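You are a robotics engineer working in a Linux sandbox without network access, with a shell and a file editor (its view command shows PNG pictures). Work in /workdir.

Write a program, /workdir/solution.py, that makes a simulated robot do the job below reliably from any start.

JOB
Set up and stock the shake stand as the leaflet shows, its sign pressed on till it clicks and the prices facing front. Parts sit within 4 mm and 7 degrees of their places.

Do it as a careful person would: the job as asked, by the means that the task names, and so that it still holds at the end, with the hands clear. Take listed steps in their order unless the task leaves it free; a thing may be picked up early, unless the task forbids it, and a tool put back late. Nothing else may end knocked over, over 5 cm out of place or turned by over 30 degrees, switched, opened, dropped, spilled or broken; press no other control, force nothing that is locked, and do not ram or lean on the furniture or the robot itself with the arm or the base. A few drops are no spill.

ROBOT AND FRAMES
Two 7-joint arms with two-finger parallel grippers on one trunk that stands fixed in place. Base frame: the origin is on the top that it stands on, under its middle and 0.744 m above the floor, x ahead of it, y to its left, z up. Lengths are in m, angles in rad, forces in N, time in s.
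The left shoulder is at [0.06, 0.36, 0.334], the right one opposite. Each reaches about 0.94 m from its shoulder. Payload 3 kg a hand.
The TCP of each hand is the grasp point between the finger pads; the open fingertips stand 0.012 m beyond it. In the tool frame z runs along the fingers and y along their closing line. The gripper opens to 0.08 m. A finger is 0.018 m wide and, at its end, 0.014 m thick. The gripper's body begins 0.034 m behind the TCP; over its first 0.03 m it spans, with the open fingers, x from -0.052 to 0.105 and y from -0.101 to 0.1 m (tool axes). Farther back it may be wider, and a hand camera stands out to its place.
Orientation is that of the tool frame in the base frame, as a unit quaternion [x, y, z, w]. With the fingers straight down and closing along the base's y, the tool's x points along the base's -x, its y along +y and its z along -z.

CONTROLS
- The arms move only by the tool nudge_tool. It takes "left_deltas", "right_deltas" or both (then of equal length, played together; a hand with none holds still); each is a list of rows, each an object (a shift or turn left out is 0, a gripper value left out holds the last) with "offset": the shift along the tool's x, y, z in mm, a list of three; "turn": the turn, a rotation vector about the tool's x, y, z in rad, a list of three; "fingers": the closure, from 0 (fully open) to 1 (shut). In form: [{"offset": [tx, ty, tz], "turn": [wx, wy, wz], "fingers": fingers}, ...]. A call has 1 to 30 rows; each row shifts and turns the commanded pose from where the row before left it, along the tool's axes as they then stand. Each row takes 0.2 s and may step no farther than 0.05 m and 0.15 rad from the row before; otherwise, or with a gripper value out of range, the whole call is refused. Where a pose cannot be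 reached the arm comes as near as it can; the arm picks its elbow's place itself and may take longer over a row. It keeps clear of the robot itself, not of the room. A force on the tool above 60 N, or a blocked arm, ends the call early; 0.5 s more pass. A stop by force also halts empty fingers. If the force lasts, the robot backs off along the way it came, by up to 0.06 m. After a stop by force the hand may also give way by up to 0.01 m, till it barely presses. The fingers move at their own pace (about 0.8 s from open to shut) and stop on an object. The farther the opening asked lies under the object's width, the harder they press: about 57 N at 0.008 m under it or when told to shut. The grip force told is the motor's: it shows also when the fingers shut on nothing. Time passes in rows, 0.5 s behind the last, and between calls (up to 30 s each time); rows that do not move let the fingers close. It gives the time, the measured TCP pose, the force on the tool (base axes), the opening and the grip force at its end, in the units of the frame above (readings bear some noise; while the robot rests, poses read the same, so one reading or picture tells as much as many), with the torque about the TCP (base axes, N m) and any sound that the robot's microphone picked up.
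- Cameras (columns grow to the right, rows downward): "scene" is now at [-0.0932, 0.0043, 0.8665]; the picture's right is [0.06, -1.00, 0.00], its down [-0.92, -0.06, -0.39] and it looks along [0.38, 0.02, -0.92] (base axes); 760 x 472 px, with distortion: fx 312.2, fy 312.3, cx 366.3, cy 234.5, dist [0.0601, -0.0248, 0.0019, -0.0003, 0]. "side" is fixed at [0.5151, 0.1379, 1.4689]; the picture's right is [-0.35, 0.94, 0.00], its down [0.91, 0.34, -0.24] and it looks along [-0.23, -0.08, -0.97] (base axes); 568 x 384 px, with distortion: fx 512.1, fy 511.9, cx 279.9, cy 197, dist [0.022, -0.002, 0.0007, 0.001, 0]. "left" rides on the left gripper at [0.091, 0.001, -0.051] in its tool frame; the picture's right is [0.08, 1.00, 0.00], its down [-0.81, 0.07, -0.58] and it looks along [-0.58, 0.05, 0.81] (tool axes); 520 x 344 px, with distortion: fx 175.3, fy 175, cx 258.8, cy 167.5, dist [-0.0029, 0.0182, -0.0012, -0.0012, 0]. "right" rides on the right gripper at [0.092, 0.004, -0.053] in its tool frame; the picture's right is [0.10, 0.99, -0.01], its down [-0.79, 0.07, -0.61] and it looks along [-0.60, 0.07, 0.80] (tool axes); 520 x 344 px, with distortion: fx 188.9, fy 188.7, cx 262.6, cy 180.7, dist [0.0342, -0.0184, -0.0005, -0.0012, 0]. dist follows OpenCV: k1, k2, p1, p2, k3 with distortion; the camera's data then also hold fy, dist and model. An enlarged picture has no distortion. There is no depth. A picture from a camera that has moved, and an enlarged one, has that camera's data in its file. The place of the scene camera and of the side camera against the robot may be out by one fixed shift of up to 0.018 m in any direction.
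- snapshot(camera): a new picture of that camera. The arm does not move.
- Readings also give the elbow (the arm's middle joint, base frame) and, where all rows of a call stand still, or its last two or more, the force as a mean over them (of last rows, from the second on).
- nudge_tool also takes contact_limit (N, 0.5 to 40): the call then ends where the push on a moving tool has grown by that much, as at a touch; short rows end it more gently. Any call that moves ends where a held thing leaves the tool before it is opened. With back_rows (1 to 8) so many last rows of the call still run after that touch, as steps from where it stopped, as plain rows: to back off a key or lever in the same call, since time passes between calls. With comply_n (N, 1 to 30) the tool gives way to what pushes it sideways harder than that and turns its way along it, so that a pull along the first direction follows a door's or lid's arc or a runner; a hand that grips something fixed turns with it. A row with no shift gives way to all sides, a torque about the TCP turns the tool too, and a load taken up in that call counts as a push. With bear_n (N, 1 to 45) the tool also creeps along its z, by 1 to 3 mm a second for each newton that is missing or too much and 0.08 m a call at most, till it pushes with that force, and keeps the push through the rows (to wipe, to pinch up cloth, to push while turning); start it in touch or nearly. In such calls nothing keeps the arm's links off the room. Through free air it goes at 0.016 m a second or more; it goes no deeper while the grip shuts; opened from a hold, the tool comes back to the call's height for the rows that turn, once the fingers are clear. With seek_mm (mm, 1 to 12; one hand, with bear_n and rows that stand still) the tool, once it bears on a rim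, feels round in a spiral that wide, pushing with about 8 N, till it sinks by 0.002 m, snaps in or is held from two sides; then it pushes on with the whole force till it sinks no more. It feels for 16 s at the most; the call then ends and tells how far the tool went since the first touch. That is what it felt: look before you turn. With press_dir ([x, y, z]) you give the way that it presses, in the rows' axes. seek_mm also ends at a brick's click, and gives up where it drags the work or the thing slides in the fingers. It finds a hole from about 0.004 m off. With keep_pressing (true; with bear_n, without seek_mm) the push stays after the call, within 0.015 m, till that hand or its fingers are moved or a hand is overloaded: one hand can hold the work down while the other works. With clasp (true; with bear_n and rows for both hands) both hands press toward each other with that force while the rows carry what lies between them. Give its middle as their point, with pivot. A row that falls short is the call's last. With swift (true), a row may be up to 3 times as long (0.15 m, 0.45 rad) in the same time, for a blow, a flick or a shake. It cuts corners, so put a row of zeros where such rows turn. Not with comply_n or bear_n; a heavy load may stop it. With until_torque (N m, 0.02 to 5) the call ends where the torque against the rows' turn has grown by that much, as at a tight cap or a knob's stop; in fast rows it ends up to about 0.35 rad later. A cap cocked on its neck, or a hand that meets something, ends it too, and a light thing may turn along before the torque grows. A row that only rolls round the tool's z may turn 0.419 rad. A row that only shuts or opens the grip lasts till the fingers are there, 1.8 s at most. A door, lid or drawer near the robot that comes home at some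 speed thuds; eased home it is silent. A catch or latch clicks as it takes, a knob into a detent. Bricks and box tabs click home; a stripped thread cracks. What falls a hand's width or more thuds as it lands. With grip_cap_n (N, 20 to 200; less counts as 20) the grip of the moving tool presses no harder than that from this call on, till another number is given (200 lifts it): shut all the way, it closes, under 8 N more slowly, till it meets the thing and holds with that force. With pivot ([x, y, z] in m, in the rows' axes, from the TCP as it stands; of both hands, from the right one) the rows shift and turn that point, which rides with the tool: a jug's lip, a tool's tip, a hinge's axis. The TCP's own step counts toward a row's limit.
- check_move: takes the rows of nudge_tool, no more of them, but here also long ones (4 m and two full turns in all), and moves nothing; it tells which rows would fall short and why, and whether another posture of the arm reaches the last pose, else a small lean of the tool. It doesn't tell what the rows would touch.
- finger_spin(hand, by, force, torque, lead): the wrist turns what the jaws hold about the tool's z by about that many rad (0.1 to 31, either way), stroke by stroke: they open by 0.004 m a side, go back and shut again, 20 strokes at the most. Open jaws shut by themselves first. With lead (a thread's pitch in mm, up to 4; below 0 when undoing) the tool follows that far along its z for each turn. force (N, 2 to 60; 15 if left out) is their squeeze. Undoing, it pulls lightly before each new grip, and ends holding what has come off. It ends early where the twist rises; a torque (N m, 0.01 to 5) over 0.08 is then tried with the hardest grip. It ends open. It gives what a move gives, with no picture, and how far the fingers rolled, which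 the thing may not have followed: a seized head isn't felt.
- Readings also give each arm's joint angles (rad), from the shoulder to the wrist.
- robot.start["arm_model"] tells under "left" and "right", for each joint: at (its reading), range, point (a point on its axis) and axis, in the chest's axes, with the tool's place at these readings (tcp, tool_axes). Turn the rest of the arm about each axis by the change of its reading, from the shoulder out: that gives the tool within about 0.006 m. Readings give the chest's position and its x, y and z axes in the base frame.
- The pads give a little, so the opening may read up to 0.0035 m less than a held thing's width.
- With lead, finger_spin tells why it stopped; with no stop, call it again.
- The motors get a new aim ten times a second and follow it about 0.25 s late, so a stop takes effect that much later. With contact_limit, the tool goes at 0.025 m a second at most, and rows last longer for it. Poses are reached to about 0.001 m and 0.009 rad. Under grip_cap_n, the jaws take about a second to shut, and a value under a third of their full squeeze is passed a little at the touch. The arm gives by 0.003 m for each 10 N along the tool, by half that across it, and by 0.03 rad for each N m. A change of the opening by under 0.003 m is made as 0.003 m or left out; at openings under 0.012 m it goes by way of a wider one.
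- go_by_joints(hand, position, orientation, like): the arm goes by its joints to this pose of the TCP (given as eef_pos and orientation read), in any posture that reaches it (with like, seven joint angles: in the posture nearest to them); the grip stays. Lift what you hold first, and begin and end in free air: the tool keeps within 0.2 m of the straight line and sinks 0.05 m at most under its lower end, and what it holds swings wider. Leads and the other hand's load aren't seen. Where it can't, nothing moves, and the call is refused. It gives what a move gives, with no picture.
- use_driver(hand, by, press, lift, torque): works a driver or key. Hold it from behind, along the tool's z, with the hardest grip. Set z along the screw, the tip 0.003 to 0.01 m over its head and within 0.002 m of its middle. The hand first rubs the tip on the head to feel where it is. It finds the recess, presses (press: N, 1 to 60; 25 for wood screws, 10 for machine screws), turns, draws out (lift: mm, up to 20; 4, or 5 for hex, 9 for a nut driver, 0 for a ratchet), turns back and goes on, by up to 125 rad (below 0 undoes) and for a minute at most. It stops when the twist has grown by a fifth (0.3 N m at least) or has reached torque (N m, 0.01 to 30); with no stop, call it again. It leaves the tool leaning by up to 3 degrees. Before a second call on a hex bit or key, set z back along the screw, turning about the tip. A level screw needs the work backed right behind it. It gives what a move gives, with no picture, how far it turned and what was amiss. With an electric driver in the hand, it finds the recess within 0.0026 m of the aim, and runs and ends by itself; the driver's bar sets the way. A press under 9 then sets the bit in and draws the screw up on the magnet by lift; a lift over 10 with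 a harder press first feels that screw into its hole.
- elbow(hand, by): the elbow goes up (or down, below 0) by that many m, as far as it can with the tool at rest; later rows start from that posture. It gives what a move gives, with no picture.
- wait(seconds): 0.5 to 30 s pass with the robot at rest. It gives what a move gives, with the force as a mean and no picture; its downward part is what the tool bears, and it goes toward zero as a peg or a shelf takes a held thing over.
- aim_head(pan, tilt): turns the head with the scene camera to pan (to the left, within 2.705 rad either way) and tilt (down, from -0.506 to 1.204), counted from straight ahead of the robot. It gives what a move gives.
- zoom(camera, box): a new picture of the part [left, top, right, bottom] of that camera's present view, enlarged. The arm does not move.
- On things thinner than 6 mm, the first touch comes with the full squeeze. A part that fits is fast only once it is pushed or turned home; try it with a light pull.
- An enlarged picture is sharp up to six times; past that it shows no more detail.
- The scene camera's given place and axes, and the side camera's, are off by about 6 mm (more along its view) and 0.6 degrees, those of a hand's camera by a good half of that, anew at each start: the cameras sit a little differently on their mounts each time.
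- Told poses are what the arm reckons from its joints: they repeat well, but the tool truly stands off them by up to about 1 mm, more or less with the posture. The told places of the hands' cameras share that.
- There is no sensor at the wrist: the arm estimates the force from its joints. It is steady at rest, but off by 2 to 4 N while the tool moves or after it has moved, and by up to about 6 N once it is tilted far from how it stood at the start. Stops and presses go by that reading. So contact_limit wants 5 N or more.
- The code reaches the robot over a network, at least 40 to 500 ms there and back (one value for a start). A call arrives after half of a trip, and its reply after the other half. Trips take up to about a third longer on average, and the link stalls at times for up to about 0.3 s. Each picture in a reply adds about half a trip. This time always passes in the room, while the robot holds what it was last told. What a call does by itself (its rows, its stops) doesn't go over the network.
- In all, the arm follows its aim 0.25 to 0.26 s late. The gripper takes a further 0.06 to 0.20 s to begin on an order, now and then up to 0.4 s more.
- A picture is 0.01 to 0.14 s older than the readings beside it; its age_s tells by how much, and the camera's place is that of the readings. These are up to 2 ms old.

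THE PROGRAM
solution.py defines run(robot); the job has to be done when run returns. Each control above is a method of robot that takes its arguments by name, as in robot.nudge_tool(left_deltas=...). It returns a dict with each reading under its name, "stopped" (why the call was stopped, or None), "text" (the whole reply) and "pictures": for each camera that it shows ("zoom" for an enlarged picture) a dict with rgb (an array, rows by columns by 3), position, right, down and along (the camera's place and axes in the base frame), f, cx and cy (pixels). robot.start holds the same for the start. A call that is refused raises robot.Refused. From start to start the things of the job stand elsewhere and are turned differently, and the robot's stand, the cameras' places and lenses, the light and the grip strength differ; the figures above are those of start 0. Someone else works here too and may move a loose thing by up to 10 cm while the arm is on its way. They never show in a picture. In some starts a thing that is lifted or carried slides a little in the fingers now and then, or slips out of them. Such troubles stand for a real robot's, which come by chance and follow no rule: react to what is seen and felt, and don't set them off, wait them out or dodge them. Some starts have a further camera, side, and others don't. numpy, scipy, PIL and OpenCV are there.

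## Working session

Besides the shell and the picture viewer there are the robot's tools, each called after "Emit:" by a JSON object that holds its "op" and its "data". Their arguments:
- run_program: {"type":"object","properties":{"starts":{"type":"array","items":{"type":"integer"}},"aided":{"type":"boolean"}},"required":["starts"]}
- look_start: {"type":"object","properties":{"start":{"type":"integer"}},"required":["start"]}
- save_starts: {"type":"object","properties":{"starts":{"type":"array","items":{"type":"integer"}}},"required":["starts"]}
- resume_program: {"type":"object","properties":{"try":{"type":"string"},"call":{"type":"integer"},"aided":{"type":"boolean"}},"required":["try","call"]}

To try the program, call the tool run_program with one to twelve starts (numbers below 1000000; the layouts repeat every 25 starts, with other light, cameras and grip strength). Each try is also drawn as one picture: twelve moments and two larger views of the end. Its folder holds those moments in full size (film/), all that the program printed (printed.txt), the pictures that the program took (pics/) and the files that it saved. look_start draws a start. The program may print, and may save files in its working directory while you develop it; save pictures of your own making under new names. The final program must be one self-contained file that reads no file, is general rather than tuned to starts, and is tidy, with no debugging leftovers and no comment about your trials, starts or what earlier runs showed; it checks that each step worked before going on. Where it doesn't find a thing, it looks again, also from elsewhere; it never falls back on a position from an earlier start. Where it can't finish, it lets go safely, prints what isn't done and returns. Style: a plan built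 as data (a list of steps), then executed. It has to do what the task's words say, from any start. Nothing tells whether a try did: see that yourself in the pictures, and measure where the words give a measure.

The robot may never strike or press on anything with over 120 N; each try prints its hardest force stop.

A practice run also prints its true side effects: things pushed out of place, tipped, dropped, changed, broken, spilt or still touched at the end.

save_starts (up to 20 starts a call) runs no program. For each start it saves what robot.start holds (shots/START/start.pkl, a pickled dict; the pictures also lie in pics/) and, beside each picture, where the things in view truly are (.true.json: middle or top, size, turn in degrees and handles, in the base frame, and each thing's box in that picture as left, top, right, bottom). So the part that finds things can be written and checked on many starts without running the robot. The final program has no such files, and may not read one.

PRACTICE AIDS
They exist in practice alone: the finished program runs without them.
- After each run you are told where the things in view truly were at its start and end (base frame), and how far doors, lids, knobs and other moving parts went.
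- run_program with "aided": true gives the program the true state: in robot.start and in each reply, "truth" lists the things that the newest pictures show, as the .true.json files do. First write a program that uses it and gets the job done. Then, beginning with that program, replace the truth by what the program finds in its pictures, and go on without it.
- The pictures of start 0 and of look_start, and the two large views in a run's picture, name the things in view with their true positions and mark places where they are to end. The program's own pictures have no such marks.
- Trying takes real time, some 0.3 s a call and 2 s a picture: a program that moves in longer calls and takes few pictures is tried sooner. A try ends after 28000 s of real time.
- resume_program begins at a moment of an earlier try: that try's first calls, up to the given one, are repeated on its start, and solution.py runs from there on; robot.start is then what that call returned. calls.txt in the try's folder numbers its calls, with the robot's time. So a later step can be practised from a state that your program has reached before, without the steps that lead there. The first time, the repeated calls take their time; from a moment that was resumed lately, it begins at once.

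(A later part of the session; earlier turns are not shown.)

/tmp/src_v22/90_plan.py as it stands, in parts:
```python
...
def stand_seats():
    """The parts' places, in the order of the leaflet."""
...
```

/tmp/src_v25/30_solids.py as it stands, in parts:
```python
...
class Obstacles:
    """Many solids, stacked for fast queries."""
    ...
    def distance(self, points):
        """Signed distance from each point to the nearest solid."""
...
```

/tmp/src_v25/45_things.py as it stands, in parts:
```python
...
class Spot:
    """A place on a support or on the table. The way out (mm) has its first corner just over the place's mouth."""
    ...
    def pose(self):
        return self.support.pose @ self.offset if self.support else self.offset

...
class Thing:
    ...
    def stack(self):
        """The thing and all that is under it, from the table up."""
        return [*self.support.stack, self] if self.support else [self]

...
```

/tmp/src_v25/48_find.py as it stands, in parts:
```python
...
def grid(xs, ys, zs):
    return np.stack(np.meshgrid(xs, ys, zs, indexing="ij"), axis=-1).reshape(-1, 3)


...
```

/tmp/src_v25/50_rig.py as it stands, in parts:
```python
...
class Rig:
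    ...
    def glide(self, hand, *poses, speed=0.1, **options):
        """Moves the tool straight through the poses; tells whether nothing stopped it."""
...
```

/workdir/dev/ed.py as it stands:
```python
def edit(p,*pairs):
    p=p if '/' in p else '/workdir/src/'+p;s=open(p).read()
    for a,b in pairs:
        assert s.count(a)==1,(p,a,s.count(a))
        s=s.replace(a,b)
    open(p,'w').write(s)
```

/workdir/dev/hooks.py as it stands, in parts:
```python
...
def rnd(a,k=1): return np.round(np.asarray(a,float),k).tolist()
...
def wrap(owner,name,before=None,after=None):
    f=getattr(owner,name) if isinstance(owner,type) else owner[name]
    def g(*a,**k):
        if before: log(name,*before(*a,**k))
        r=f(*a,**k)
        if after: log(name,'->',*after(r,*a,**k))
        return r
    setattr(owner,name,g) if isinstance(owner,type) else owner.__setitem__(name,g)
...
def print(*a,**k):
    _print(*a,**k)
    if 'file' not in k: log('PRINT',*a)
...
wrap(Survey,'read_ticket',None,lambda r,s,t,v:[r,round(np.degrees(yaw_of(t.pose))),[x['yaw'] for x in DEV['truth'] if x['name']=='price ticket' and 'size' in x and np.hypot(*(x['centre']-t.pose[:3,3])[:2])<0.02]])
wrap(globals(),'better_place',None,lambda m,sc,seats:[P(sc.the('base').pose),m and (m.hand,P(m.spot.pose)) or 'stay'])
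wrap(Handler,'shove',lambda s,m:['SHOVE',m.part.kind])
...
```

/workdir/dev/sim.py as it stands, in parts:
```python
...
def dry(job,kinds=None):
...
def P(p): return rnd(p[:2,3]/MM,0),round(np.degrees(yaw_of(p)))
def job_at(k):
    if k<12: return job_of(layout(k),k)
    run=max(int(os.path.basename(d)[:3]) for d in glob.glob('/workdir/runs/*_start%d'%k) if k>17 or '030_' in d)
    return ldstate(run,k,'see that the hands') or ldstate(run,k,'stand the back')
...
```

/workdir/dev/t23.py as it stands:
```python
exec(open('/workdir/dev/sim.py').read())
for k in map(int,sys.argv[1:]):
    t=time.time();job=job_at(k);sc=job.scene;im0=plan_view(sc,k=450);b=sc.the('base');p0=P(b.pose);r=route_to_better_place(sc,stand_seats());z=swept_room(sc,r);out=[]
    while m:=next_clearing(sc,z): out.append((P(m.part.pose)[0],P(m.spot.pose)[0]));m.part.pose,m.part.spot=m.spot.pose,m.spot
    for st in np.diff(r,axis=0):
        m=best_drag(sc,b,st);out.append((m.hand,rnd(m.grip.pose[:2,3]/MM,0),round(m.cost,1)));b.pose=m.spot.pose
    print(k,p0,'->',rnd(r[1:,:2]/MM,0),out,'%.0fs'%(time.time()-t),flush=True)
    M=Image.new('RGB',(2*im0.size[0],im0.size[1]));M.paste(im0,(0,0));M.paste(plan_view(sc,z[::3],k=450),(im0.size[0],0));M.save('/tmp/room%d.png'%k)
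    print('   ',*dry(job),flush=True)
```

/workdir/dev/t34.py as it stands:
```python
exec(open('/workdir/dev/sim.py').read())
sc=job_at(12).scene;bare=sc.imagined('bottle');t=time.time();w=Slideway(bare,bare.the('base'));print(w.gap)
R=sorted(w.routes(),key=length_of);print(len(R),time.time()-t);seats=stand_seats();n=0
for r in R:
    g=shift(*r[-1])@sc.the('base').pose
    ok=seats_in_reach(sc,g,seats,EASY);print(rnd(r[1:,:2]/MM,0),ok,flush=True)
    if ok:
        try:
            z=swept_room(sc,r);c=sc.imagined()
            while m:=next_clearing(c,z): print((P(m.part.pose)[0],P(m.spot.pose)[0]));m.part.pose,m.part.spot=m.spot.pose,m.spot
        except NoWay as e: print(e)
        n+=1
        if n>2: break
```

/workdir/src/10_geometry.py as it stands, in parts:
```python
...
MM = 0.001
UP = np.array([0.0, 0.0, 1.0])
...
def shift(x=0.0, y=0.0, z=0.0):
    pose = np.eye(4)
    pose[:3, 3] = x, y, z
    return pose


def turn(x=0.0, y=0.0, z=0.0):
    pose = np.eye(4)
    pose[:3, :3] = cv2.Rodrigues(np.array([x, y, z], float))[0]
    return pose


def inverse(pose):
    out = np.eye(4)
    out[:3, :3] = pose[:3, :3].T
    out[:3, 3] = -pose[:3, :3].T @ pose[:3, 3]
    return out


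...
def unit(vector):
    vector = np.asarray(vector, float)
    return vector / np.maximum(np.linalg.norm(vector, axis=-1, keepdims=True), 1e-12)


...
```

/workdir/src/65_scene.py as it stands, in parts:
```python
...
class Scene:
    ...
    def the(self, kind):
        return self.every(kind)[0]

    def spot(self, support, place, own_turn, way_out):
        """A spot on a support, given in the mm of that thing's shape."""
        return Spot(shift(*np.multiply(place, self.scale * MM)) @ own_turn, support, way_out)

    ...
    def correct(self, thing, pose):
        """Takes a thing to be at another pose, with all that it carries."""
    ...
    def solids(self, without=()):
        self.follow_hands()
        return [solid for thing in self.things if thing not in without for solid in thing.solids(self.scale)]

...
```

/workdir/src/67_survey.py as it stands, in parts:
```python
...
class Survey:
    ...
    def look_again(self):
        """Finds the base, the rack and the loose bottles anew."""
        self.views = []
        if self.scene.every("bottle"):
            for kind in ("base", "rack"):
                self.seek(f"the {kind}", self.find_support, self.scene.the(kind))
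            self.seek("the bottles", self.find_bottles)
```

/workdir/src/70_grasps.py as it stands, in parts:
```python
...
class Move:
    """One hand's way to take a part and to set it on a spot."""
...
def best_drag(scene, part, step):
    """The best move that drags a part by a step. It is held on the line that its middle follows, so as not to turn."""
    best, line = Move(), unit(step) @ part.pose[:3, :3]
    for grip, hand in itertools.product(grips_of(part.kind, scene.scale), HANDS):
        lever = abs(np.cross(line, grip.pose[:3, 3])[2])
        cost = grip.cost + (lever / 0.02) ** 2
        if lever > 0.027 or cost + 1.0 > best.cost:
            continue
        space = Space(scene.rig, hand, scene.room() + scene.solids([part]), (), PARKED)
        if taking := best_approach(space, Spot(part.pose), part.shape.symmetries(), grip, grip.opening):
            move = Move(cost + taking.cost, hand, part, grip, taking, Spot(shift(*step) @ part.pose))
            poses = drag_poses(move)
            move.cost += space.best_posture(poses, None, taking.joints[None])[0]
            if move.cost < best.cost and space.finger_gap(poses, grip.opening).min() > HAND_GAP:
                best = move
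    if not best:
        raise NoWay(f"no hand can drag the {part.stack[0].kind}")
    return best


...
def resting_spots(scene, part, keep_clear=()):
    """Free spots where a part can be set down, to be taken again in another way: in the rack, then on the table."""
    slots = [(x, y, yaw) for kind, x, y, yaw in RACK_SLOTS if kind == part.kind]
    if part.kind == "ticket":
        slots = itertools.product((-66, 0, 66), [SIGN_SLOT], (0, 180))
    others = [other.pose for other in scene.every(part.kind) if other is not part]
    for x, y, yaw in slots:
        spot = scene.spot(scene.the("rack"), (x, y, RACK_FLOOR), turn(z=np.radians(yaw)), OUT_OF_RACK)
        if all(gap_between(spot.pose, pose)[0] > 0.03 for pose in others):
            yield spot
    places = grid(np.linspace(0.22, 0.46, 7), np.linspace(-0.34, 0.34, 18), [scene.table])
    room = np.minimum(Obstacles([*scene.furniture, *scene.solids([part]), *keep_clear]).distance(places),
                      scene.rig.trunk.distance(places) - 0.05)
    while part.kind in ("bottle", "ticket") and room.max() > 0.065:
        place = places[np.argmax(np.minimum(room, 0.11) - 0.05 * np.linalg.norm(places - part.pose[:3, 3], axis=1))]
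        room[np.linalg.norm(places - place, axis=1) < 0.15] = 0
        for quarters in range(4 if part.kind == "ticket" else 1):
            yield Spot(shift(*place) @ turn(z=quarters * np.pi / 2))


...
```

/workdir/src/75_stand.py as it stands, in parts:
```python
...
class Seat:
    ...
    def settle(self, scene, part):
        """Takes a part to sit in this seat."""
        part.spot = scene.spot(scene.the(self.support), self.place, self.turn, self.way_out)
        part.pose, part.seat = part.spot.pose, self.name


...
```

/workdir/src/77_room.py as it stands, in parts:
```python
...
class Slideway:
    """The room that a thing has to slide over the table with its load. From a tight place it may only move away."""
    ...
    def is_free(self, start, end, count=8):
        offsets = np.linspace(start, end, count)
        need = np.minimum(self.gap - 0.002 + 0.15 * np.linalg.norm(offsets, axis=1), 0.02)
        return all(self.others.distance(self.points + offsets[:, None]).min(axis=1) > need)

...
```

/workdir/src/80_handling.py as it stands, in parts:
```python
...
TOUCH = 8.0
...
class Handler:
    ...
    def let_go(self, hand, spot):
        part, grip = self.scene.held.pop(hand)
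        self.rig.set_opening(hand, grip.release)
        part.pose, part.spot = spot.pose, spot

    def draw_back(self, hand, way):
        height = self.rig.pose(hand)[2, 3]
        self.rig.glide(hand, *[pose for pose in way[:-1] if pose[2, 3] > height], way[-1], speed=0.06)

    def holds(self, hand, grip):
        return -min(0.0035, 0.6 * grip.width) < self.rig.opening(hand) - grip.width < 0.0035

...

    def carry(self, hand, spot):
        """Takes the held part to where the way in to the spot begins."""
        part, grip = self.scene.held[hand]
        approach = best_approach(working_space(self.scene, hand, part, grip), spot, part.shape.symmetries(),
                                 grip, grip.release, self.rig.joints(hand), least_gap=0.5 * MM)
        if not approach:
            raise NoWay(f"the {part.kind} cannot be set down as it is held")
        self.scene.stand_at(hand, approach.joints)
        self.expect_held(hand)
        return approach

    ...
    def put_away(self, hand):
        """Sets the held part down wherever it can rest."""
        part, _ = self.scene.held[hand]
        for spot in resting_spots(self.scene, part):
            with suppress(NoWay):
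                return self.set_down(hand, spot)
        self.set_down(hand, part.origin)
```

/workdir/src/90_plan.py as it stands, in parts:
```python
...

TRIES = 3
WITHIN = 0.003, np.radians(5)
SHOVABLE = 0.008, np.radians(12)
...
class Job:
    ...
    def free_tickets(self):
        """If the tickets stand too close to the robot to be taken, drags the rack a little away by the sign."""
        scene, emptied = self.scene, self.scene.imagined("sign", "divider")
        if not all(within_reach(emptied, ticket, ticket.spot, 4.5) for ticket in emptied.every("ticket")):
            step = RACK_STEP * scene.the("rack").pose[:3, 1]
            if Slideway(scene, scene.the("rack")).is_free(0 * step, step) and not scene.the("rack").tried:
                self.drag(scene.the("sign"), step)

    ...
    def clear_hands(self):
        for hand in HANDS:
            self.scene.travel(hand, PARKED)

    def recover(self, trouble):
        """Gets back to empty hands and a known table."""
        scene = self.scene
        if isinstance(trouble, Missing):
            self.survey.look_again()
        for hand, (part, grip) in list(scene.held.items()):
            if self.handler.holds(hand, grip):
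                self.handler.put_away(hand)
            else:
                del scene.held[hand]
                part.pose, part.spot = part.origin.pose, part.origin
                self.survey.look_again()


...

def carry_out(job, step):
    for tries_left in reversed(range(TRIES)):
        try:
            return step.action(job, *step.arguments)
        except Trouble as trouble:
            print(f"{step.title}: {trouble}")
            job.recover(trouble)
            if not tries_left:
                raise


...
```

View /tmp/top.png

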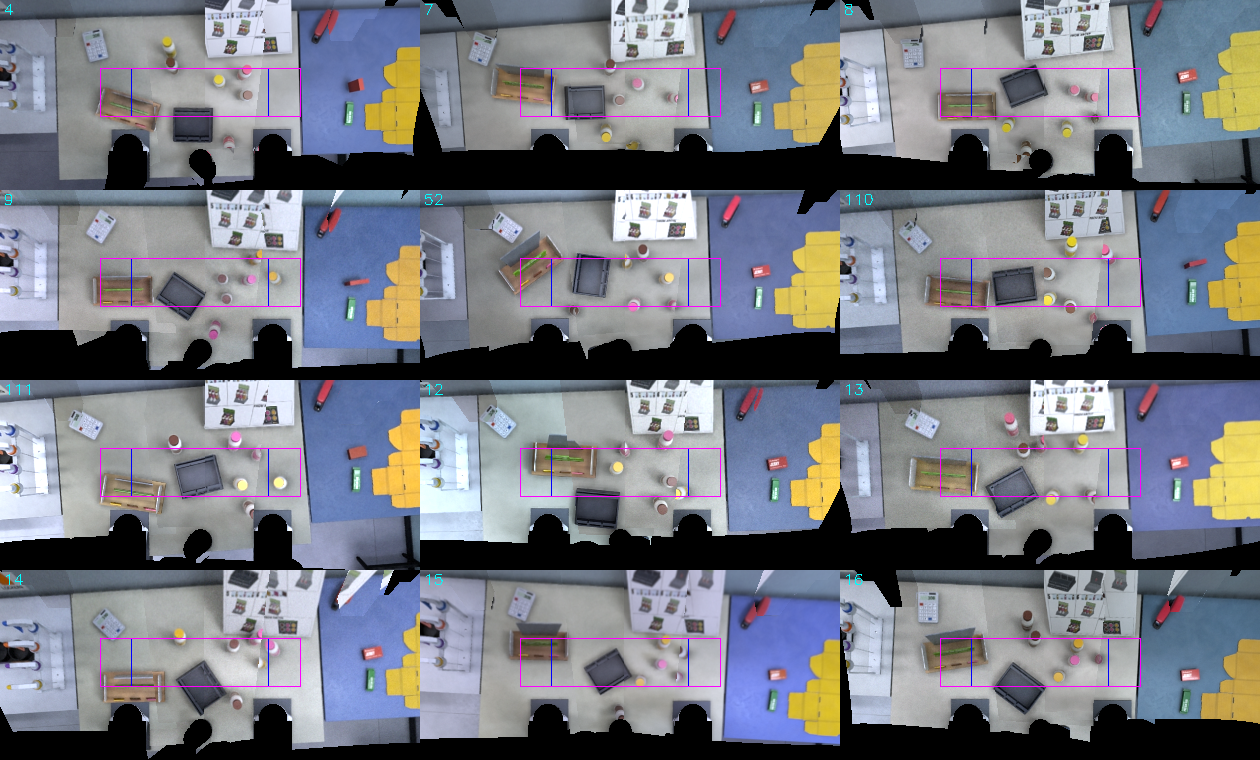

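```bash
cd /workdir && cat > /tmp/e4.py <<'E'
exec(open('/workdir/dev/ed.py').read())
edit('70_grasps.py',('''    places = grid(np.linspace(0.22, 0.46, 7), np.linspace(-0.34, 0.34, 18), [scene.table])
    room = np.minimum(Obstacles([*scene.furniture, *scene.solids([part]), *keep_clear]).distance(places),
                      scene.rig.trunk.distance(places) - 0.05)
''','''    places = grid(np.linspace(0.16, 0.54, 20), np.linspace(-0.38, 0.3, 35), [scene.table])
    room = np.minimum.reduce([Obstacles(scene.furniture + scene.solids([part])).distance(places),
                              scene.rig.trunk.distance(places) - 0.05,
                              *[Obstacles(keep_clear).distance(places + z * UP) + 0.02 for z in (0, 0.06, 0.12)]])
'''),('room[np.linalg.norm(places - place, axis=1) < 0.15] = 0','room[np.linalg.norm(places - place, axis=1) < 0.12] = 0'))
E
python /tmp/e4.py;export OMP_NUM_THREADS=1; (timeout 560 python dev/t23.py 12 > /tmp/a.txt 2>&1 &  timeout 560 python dev/t34.py | grep -v False > /tmp/b.txt 2>&1; wait); cat /tmp/a.txt /tmp/b.txt
```

```text
12 ([160.0, 120.0], -95) -> [[30.0, -120.0], [150.0, -120.0]] [([444.0, -17.0], [400.0, -320.0]), ([351.0, 33.0], [540.0, 60.0]), ([197.0, -186.0], [320.0, -380.0]), ('left', [97.0, 32.0], np.float64(0.2)), ('left', [-0.0, 72.0], np.float64(0.2))] 88s
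    p:L0.2 s:L0.4 d:L0.9 d:L1.2 b:L0.6 b:L0.9 b:L0.8 b:R1.1 b:L0.9 b:L1.4 t:L2.6 t:R2.0 t:L2.2
0.006811548
44 0.25093698501586914
[[30.0, -120.0], [120.0, -180.0]] True
([351.0, 33.0], [400.0, -320.0])
([197.0, -186.0], [540.0, 60.0])
([303.0, -221.0], [320.0, -240.0])
[[30.0, -120.0], [150.0, -120.0]] True
([444.0, -17.0], [400.0, -320.0])
([351.0, 33.0], [540.0, 60.0])
([197.0, -186.0], [320.0, -380.0])
[[30.0, -120.0], [150.0, -150.0]] True
([444.0, -17.0], [400.0, -320.0])
([351.0, 33.0], [540.0, 60.0])
([197.0, -186.0], [320.0, -380.0])
```

```bash
cd /workdir && grep -H "slipped\|left the tool\|leaves the tool\|thud\|HOLD" runs/0[12]*/log.txt runs/030*/log.txt | cut -c1-210 | tail -40
```

```text
runs/018_start2/log.txt:[125|229|225]    ! nudge_tool stopped in row 4 (left hand): the held thing left the tool; the commanded pose is now the measured one None
runs/018_start2/log.txt:[195|364|351]    ! go_by_joints stopped (left hand): the held thing left the tool; the commanded pose is now the measured one None
runs/018_start2/log.txt:<run_path>.Trouble: the left arm was stopped: stopped (left hand): the held thing left the tool; the commanded pose is now the measured one
runs/019_start2/log.txt:[115|199|193]    ! nudge_tool stopped in row 4 (left hand): the held thing left the tool; the commanded pose is now the measured one thud
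runs/019_start4/log.txt:[126|213|203]    ! nudge_tool  thud
runs/022_start1/log.txt:[152|266|253] measure_hold HOLD
runs/022_start1/log.txt:[191|327|318] measure_hold HOLD
runs/022_start1/log.txt:[235|400|412] measure_hold HOLD
runs/022_start105/log.txt:[162|349|311] measure_hold HOLD
runs/022_start105/log.txt:[193|401|368] measure_hold HOLD
runs/022_start105/log.txt:[348|727|703] measure_hold HOLD
runs/022_start105/log.txt:[441|895|873] measure_hold HOLD
runs/022_start105/log.txt:[479|959|959] measure_hold HOLD
runs/022_start105/log.txt:[498|991|1007] measure_hold HOLD
runs/022_start105/log.txt:[534|1054|1092] measure_hold HOLD
runs/022_start105/log.txt:[553|1084|1137] measure_hold HOLD
runs/022_start105/log.txt:[613|1181|1276] measure_hold HOLD
runs/022_start105/log.txt:[632|1214|1324] measure_hold HOLD
runs/025_start8/log.txt:[417|807|736] measure_hold HOLD
runs/026_start4/log.txt:[123|263|561] measure_hold HOLD
runs/026_start4/log.txt:[474|921|1208] measure_hold HOLD
runs/026_start7/log.txt:[467|987|1167] measure_hold HOLD
runs/026_start7/log.txt:[499|1054|1236] measure_hold HOLD
runs/028_start102/log.txt:[373|688|880] measure_hold HOLD
runs/028_start110/log.txt:[237|577|766] measure_hold HOLD
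runs/028_start127/log.txt:[172|341|524]    ! nudge_tool stopped in row 4 (left hand): the held thing left the tool None
runs/028_start127/log.txt:[172|341|524] PRINT put in the right divider: the divider slipped out of the fingers
runs/028_start177/log.txt:[226|431|629] measure_hold HOLD
runs/028_start177/log.txt:[368|706|921] measure_hold HOLD
runs/028_start52/log.txt:[327|654|807] measure_hold HOLD
runs/030_start12/log.txt:[104|237|552] measure_hold HOLD
runs/030_start14/log.txt:[277|600|1019] measure_hold HOLD
runs/030_start16/log.txt:[169|446|1354] measure_hold HOLD
runs/030_start16/log.txt:[210|516|1464] measure_hold HOLD
runs/030_start16/log.txt:[313|701|1704] measure_hold HOLD
runs/030_start16/log.txt:[360|782|1825] measure_hold HOLD
runs/030_start17/log.txt:[323|752|1183] measure_hold HOLD
runs/030_start17/log.txt:[414|941|1364]    ! nudge_tool stopped in row 4 (left hand): the held thing left the tool None
runs/030_start17/log.txt:[414|941|1364] PRINT put in the left ticket: the ticket slipped out of the fingers
```

```bash
cd /workdir && grep -B4 -A3 "left the tool" runs/018_start2/log.txt runs/019_start2/log.txt runs/028_start127/log.txt runs/030_start17/log.txt | cut -c6-200 | grep -v "File\|\^^" | head -48; sed -n '172,173p' runs/028_start127/calls.txt | cut -c1-400;  sed -n '414,415p' runs/030_start17/calls.txt | cut -c1-400
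```

```text
018_start2/log.txt-[113|206|207] divider (30, 3.6, 14.4) (np.float64(1.1536289823306027), 'left') 1.3s
018_start2/log.txt-[116|210|213]    ODD POSTURE left [-0.401, -0.613, 1.237, 2.742, 0.595, 0.829, 1.709] [-0.003, -0.003, -0.023, 2.336, 0.221, 1.108, -2.681] [-0.229, -0.003, 0.204, 2.337, 0.222
018_start2/log.txt-[119|219|215]   measure divider [26] True 1.00 moved [-0.1, -0.3, 0.0] [0.0, -0.0, 0.0] TRUE [0.9, 0.4, 0.1] yaw -0.4 tilt 0
018_start2/log.txt-[123|226|220]    shut open 0.0031 grip 44.8 F [-0.1, -1.4, -0.6] M [0.29, -0.13, 0.13]
018_start2/log.txt:[125|229|225]    ! nudge_tool stopped in row 4 (left hand): the held thing left the tool; the commanded pose is now the measured one None
018_start2/log.txt-[130|237|230]    carried open 0.0 grip 35.0 F [-1.3, -1.4, -1.0] M [0.16, -0.17, -0.06]
018_start2/log.txt-[131|237|231]   in hand TRUE [17.4, 58.7, -69.8] yaw 0.4 tilt 0
018_start2/log.txt-[131|237|231] EVENT lost

018_start2/log.txt-[184|340|335] bottle (60.0, 30.6, 14.4) (np.float64(1.0241665770491282), 'left') 8.6s
018_start2/log.txt-[188|354|343]   measure bottle [37] True 0.96 moved [0.4, -4.3, 0.5] [0.0, 0.0, 0.0] TRUE [-0.7, 0.0, 0.2] yaw -30.0 tilt 0
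018_start2/log.txt-[192|360|347]    shut open 0.0347 grip 44.8 F [1.0, -1.7, -0.4] M [0.35, 0.08, 0.06]
018_start2/log.txt-[195|363|351]    ODD POSTURE left [0.815, 0.08, 0.323, 2.442, 0.201, 0.707, 0.993] [0.535, -0.193, 0.043, 2.5, -0.19, 0.917, -1.018] [0.801, 0.073, 0.316, 2.435, 0.19, 0.728, 0
018_start2/log.txt:[195|364|351]    ! go_by_joints stopped (left hand): the held thing left the tool; the commanded pose is now the measured one None
018_start2/log.txt-[195|364|351] Traceback (most recent call last):
018_start2/log.txt-    try: run2(robot)

018_start2/log.txt-    self.rig.swing(hand, posture)
018_start2/log.txt-    raise Trouble(f"the {hand} arm was stopped: {reply['stopped']}")
018_start2/log.txt:<run_path>.Trouble: the left arm was stopped: stopped (left hand): the held thing left the tool; the commanded pose is now the measured one
018_start2/log.txt-

019_start2/log.txt-[109|188|184] bottle before TRUE [-0.0, 0.0, 0.3] yaw 0.0 tilt 0
019_start2/log.txt-[112|194|188]    shut 0.0329 TRUE [0.7, 0.7, 0.3] yaw 0.0 tilt 0
019_start2/log.txt-[113|196|190]     at [0.0, -0.0, 30.0] 0.0329 TRUE [0.7, -0.8, -0.6] yaw -0.2 tilt 0
019_start2/log.txt-[114|198|192]     at [-0.0, 0.0, 70.0] 0.0329 TRUE [0.7, -0.5, -0.9] yaw -0.2 tilt 0
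019_start2/log.txt:[115|199|193]    ! nudge_tool stopped in row 4 (left hand): the held thing left the tool; the commanded pose is now the measured one thud
019_start2/log.txt-[115|199|193]     at [-1.0, -0.0, 114.0] 0.0 TRUE [1.6, -0.4, -113.8] yaw -0.1 tilt 0
019_start2/log.txt-[118|202|196] EVENT drop bottle 9 TRUE [2.1, -0.7, 0.3] yaw 0.0 tilt 0
019_start2/log.txt-[121|206|199] bottle before TRUE [0.0, 0.0, 0.3] yaw 0.0 tilt 0

028_start127/log.txt-[160|317|505] next_move -> left divider None cost 1.20 grip 0.20 direct
028_start127/log.txt-[166|331|514]   measure rack [43] True 0.88/0.88 moved [-0.0, -1.1, 0.0] [0.0, 0.0, 0.1] TRUE [-0.0, 1.1, 0.1] yaw -0.2 tilt 0
028_start127/log.txt-[167|331|515]   measure divider [44] True 0.98/0.96 moved [-0.2, 0.3, -0.1] [0.0, 0.0, -0.1] TRUE [0.4, -0.3, 0.4] yaw -0.1 tilt 0
028_start127/log.txt-[170|338|520] grasp -> 0.0031 0.0030 54.4
028_start127/log.txt:[172|341|524]    ! nudge_tool stopped in row 4 (left hand): the held thing left the tool None
028_start127/log.txt-[172|341|524] PRINT put in the right divider: the divider slipped out of the fingers
028_start127/log.txt-[189|370|544] hunt -> base [('0.69', 372.0, 149.0), ('0.57', 373.0, 171.0)]
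028_start127/log.txt-[192|375|550] fit_support -> 49 0.86 ([374.0, 145.0, -10.0], -8) 0.995

030_start17/log.txt-[402|916|1347] next_move -> left ticket 0 cost 2.05 grip 0.44 direct
030_start17/log.txt-[408|930|1355]   measure rack [86] True 0.77/0.75 moved [-0.2, -1.4, 0.0] [0.0, 0.0, 0.0] 
030_start17/log.txt-[409|930|1356]   measure ticket [87] True 0.93/0.88 moved [-0.2, 0.2, 0.1] [-0.0, 0.0, 0.1] 
030_start17/log.txt-[412|938|1360] grasp -> 0.049 0.0492 23.0
030_start17/log.txt:[414|941|1364]    ! nudge_tool stopped in row 4 (left hand): the held thing left the tool None
030_start17/log.txt-[414|941|1364] PRINT put in the left ticket: the ticket slipped out of the fingers
030_start17/log.txt-[432|975|1390] hunt -> base [('0.63', 389.0, 91.0), ('0.55', 388.0, 108.0)]
030_start17/log.txt-[435|980|1395] fit_support -> 92 0.86 ([393.0, 90.0, -10.0], 99) 1.068
172 341.0 s nudge_tool
173 342.5 s go_by_joints
414 948.3 s go_by_joints
415 950.7 s nudge_tool
```

```bash
cd /workdir && cat > /tmp/e5.py <<'E'
exec(open('/workdir/dev/ed.py').read())
edit('90_plan.py',
('TRIES = 3\n','TRIES = 5\nRACK_STEP = 0.033\n'),
('''            step = RACK_STEP * scene.the("rack").pose[:3, 1]
            if Slideway(scene, scene.the("rack")).is_free(0 * step, step) and not scene.the("rack").tried:
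''','''            across = scene.the("rack").pose[:3, 1]
            step = RACK_STEP * np.sign(across[0]) * across
            if Slideway(scene, scene.the("rack")).is_free(0 * step, step):
'''),
('''    def recover(self, trouble):
        """Gets back to empty hands and a known table."""
        scene = self.scene
        if isinstance(trouble, Missing):
            self.survey.look_again()
        for hand, (part, grip) in list(scene.held.items()):
            if self.handler.holds(hand, grip):
                self.handler.put_away(hand)
            else:
                del scene.held[hand]
                part.pose, part.spot = part.origin.pose, part.origin
                self.survey.look_again()
''','''    def recover(self):
        """Gets back to a known table and empty hands."""
        self.handler.note_losses()
        self.survey.look_again()
        for hand in list(self.scene.held):
            self.handler.put_away(hand)

    def give_up(self):
        """Sets down what is still held, and takes the hands clear."""
        self.handler.note_losses()
        for release in (self.handler.put_away, self.handler.set_down_below):
            for hand in list(self.scene.held):
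                with suppress(Trouble):
                    release(hand)
        with suppress(Trouble):
            self.clear_hands()
'''),
('''    for tries_left in reversed(range(TRIES)):
        try:
            return step.action(job, *step.arguments)
        except Trouble as trouble:
            print(f"{step.title}: {trouble}")
            job.recover(trouble)
            if not tries_left:
                raise
''','''    """Does a step, and tries it again after any trouble; tells whether it is done."""
    for failures in range(TRIES):
        try:
            if failures:
                job.recover()
            step.action(job, *step.arguments)
            return True
        except Trouble as trouble:
            print(f"{step.title}: {trouble}")
    return False
'''),
('''        try:
            carry_out(job, step)
        except Trouble as trouble:
            print(f"Stopped, because {trouble}. Not done: {'; '.join(later.title for later in plan[number:])}.")
            return
''','''        if not carry_out(job, step):
            job.give_up()
            print(f"Not done: {'; '.join(later.title for later in plan[number:])}.")
            return
'''))
edit('80_handling.py',
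('''    def carry(self, hand, spot):''','''    def note_losses(self):
        """A part that has slipped out is taken to be where it came from, till it is looked for."""
        for hand, (part, grip) in list(self.scene.held.items()):
            if not self.holds(hand, grip):
                del self.scene.held[hand]
                part.pose, part.spot = part.origin.pose, part.origin

    def carry(self, hand, spot):'''))
open('/workdir/src/80_handling.py','a').write('''
    def set_down_below(self, hand):
        """Lowers the held part onto whatever is under it, and lets go."""
        above = self.rig.pose(hand)
        self.rig.glide(hand, shift(z=self.scene.table - above[2, 3]) @ above, contact_limit=TOUCH)
        self.let_go(hand, Spot(self.rig.pose(hand) @ inverse(self.scene.held[hand][1].pose)))
        self.draw_back(hand, [above])
''')
edit('/workdir/dev/hooks.py',
("wrap(globals(),'better_place',None,lambda m,sc,seats:[P(sc.the('base').pose),m and (m.hand,P(m.spot.pose)) or 'stay'])",
"""wrap(globals(),'route_to_better_place',None,lambda r,sc,seats:[P(sc.the('base').pose),'ROUTE'*(len(r)>1),rnd(r[1:,:2]/MM,0)])
wrap(Handler,'drag',lambda s,m:['DRAG',m.hand,m.part.kind,P(m.part.stack[0].pose),P(m.spot.pose),rnd(m.grip.pose[:3,3]/MM,0),'%.1f'%m.cost])
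wrap(Survey,'locate',None,lambda r,s,t,p:['LOCATE',t.kind,r,P(t.pose)])"""))
E
python /tmp/e5.py; sed -i 's/HOLD\\|SHOVE/HOLD\\|ROUTE\\|DRAG\\|SHOVE/' dev/odd.sh; ./mk; cat > dev/t36.py <<'E'
exec(open('/workdir/dev/sim.py').read())
for k in (14,11,7):
    j=job_at(k);sc=j.scene;seat=stand_seats()[0];seat.settle(sc,sc.the('panel'));t=time.time()
    def drag(part,step):
        m=best_drag(sc,part,step);print(m.hand,m.cost,m.grip.pose.round(3),step);sc.correct(sc.the('rack'),shift(*step*.85)@sc.the('rack').pose)
    j.drag=drag;j.free_tickets();print(k,time.time()-t)
    if k==14: print(*dry(j,['ticket']))
E
OMP_NUM_THREADS=1 python dev/t36.py
```

```text
Traceback (most recent call last):
  File "/workdir/dev/t36.py", line 6, in <module>
    j.drag=drag;j.free_tickets();print(k,time.time()-t)
                ~~~~~~~~~~~~~~^^
  File "<string>", line 2294, in free_tickets
  File "/workdir/dev/t36.py", line 5, in drag
    m=best_drag(sc,part,step);print(m.hand,m.cost,m.grip.pose.round(3),step);sc.correct(sc.the('rack'),shift(*step*.85)@sc.the('rack').pose)
  File "<string>", line 1792, in best_drag
NoWay: no hand can drag the rack
```

```bash
cd /workdir && cat > /tmp/e6.py <<'E'
exec(open('/workdir/dev/ed.py').read())
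edit('70_grasps.py',('''It is held on the line that its middle follows, so as not to turn."""
    best, line = Move(), unit(step) @ part.pose[:3, :3]
''','''Held near the line that its middle follows, it turns least."""
    best = Move(12)
'''),('''        lever = abs(np.cross(line, grip.pose[:3, 3])[2])
        cost = grip.cost + (lever / 0.02) ** 2
        if lever > 0.027 or cost + 1.0 > best.cost:
''','''        cost = grip.cost + (np.cross(step @ part.pose[:3, :3], grip.pose[:3, 3])[2] / 0.002) ** 2
        if cost + 1.0 > best.cost:
'''))
E
python /tmp/e6.py;./mk;OMP_NUM_THREADS=1 python dev/t36.py; awk '/press the sign/{f=1} /left divider/{f=0} f' runs/030_start14/log.txt | cut -c1-150
```

```text
right 6.737814567625216 [[-0.94   0.     0.342 -0.077]
 [ 0.     1.     0.     0.   ]
 [-0.342  0.    -0.94   0.04 ]
 [ 0.     0.     0.     1.   ]] [0.03299776 0.00038431 0.        ]
14 5.720721960067749
t:R2.0 t:L2.9 t:L2.6
11 1.025749921798706
7 0.3783233165740967
[107|238|600] carry_out ===== press the sign on till it clicks
[107|238|600] sits -> False -
[107|238|654] next_move -> right sign None cost 4.24 grip 2.70 direct
[110|268|672]   measure rack [30] True 0.82/0.77 moved [0.0, -0.3, 0.0] [0.0, 0.0, -0.1] 
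[111|268|673]   measure sign [31] True 0.85/0.85 moved [0.7, -0.4, 0.2] [-0.3, 0.0, 0.1] 
[114|278|680] grasp -> 0.0034 0.0041 67.3
[120|288|694]   measure sign [32] True 0.94/0.92 moved [-0.2, -0.1, -1.0] [-0.0, 0.2, -0.0] 
[121|288|696]   measure base [33] True 0.94/0.92 moved [0.1, -0.5, 0.0] [0.0, 0.0, -0.0] 
[123|295|704] sink -> True left [0.3, 0.2, 1.0] open 0.004 F [-2.6, -1.0, 7.0]
[126|298|710] shift_to -> [-0.7, -0.7, 6.0] [-0.1, 0.35, -0.08] [-0.1, 0.5, 2.3]
[128|304|714]   measure sign [] False 0.00/0.00 moved [0.0, 0.0, 0.0] [0.0, 0.0, 0.0] 
[137|317|726]   measure base [35, 37] True 0.92/0.91 moved [0.4, 0.6, 0.0] [0.0, 0.0, -0.0] 
[137|317|727]   measure panel [34, 36] True 0.72/0.72 moved [0.1, 0.1, -1.4] [-0.3, 0.0, 0.1] 
[137|317|727]   measure sign [34, 36] True 0.76/0.75 moved [0.0, 0.1, -0.2] [0.1, -0.0, 0.0] 
[137|317|727] sits -> False [2.0, 0.2]
[137|317|727] shove SHOVE sign
[143|330|736]   measure base [38] True 0.79/0.71 moved [0.2, -0.5, 0.0] [0.0, 0.0, -0.0] 
[144|330|736]   measure sign [39] True 0.85/0.79 moved [-0.4, -0.6, 0.2] [-0.3, 0.0, -0.1] 
[147|339|742] grasp -> 0.004 0.0041 66.6
[148|341|744]    ! nudge_tool  snap
[151|344|748]    ! nudge_tool stopped in row 2 (left hand): touch None
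[151|344|748] shift_to -> [1.5, -0.8, 1.6] [0.19, 0.24, 0.04] [-0.8, 0.5, -2.4]
[153|349|751]   measure sign [] False 0.00/0.00 moved [0.0, 0.0, 0.0] [0.0, 0.0, 0.0] 
[162|361|763]   measure base [41, 43] True 0.95/0.89 moved [-0.5, 0.4, 0.0] [0.0, 0.0, 0.0] 
[162|361|764]   measure panel [40, 42] True 0.96/0.92 moved [0.1, 0.0, 2.9] [-0.2, 0.0, -0.1] 
[162|361|764]   measure sign [40, 42] True 0.96/0.89 moved [-0.2, 0.1, 0.5] [0.1, -0.0, -0.0] 
[162|361|764] sits -> False [3.4, 0.1]
[162|361|765] shove SHOVE sign
[168|376|774]   measure base [44] True 0.87/0.83 moved [0.0, -0.2, 0.0] [0.0, 0.0, 0.1] 
[169|376|775]   measure sign [45] True 0.87/0.80 moved [0.4, 0.0, -0.4] [0.3, -0.0, 0.0] 
[172|385|781] grasp -> 0.004 0.0041 66.8
[175|388|786]    ! nudge_tool stopped in row 2 (right hand): touch None
[175|388|786] shift_to -> [-0.3, 0.5, 2.0] [-0.1, 0.02, 0.21] [-0.2, 0.2, 2.9]
[177|392|790]   measure sign [] False 0.00/0.00 moved [0.0, 0.0, 0.0] [0.0, 0.0, 0.0] 
[186|405|803]   measure base [47, 49] True 0.95/0.94 moved [0.0, 0.3, 0.0] [0.0, 0.0, -0.1] 
[186|405|803]   measure panel [46, 48] True 0.88/0.86 moved [-0.1, 0.4, 0.8] [-0.2, 0.0, -0.0] 
[186|405|804]   measure sign [46, 48] True 0.90/0.88 moved [-0.0, -0.0, 0.7] [0.2, -0.0, 0.0] 
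[186|405|804] sits -> True [1.6, 0.1]
```

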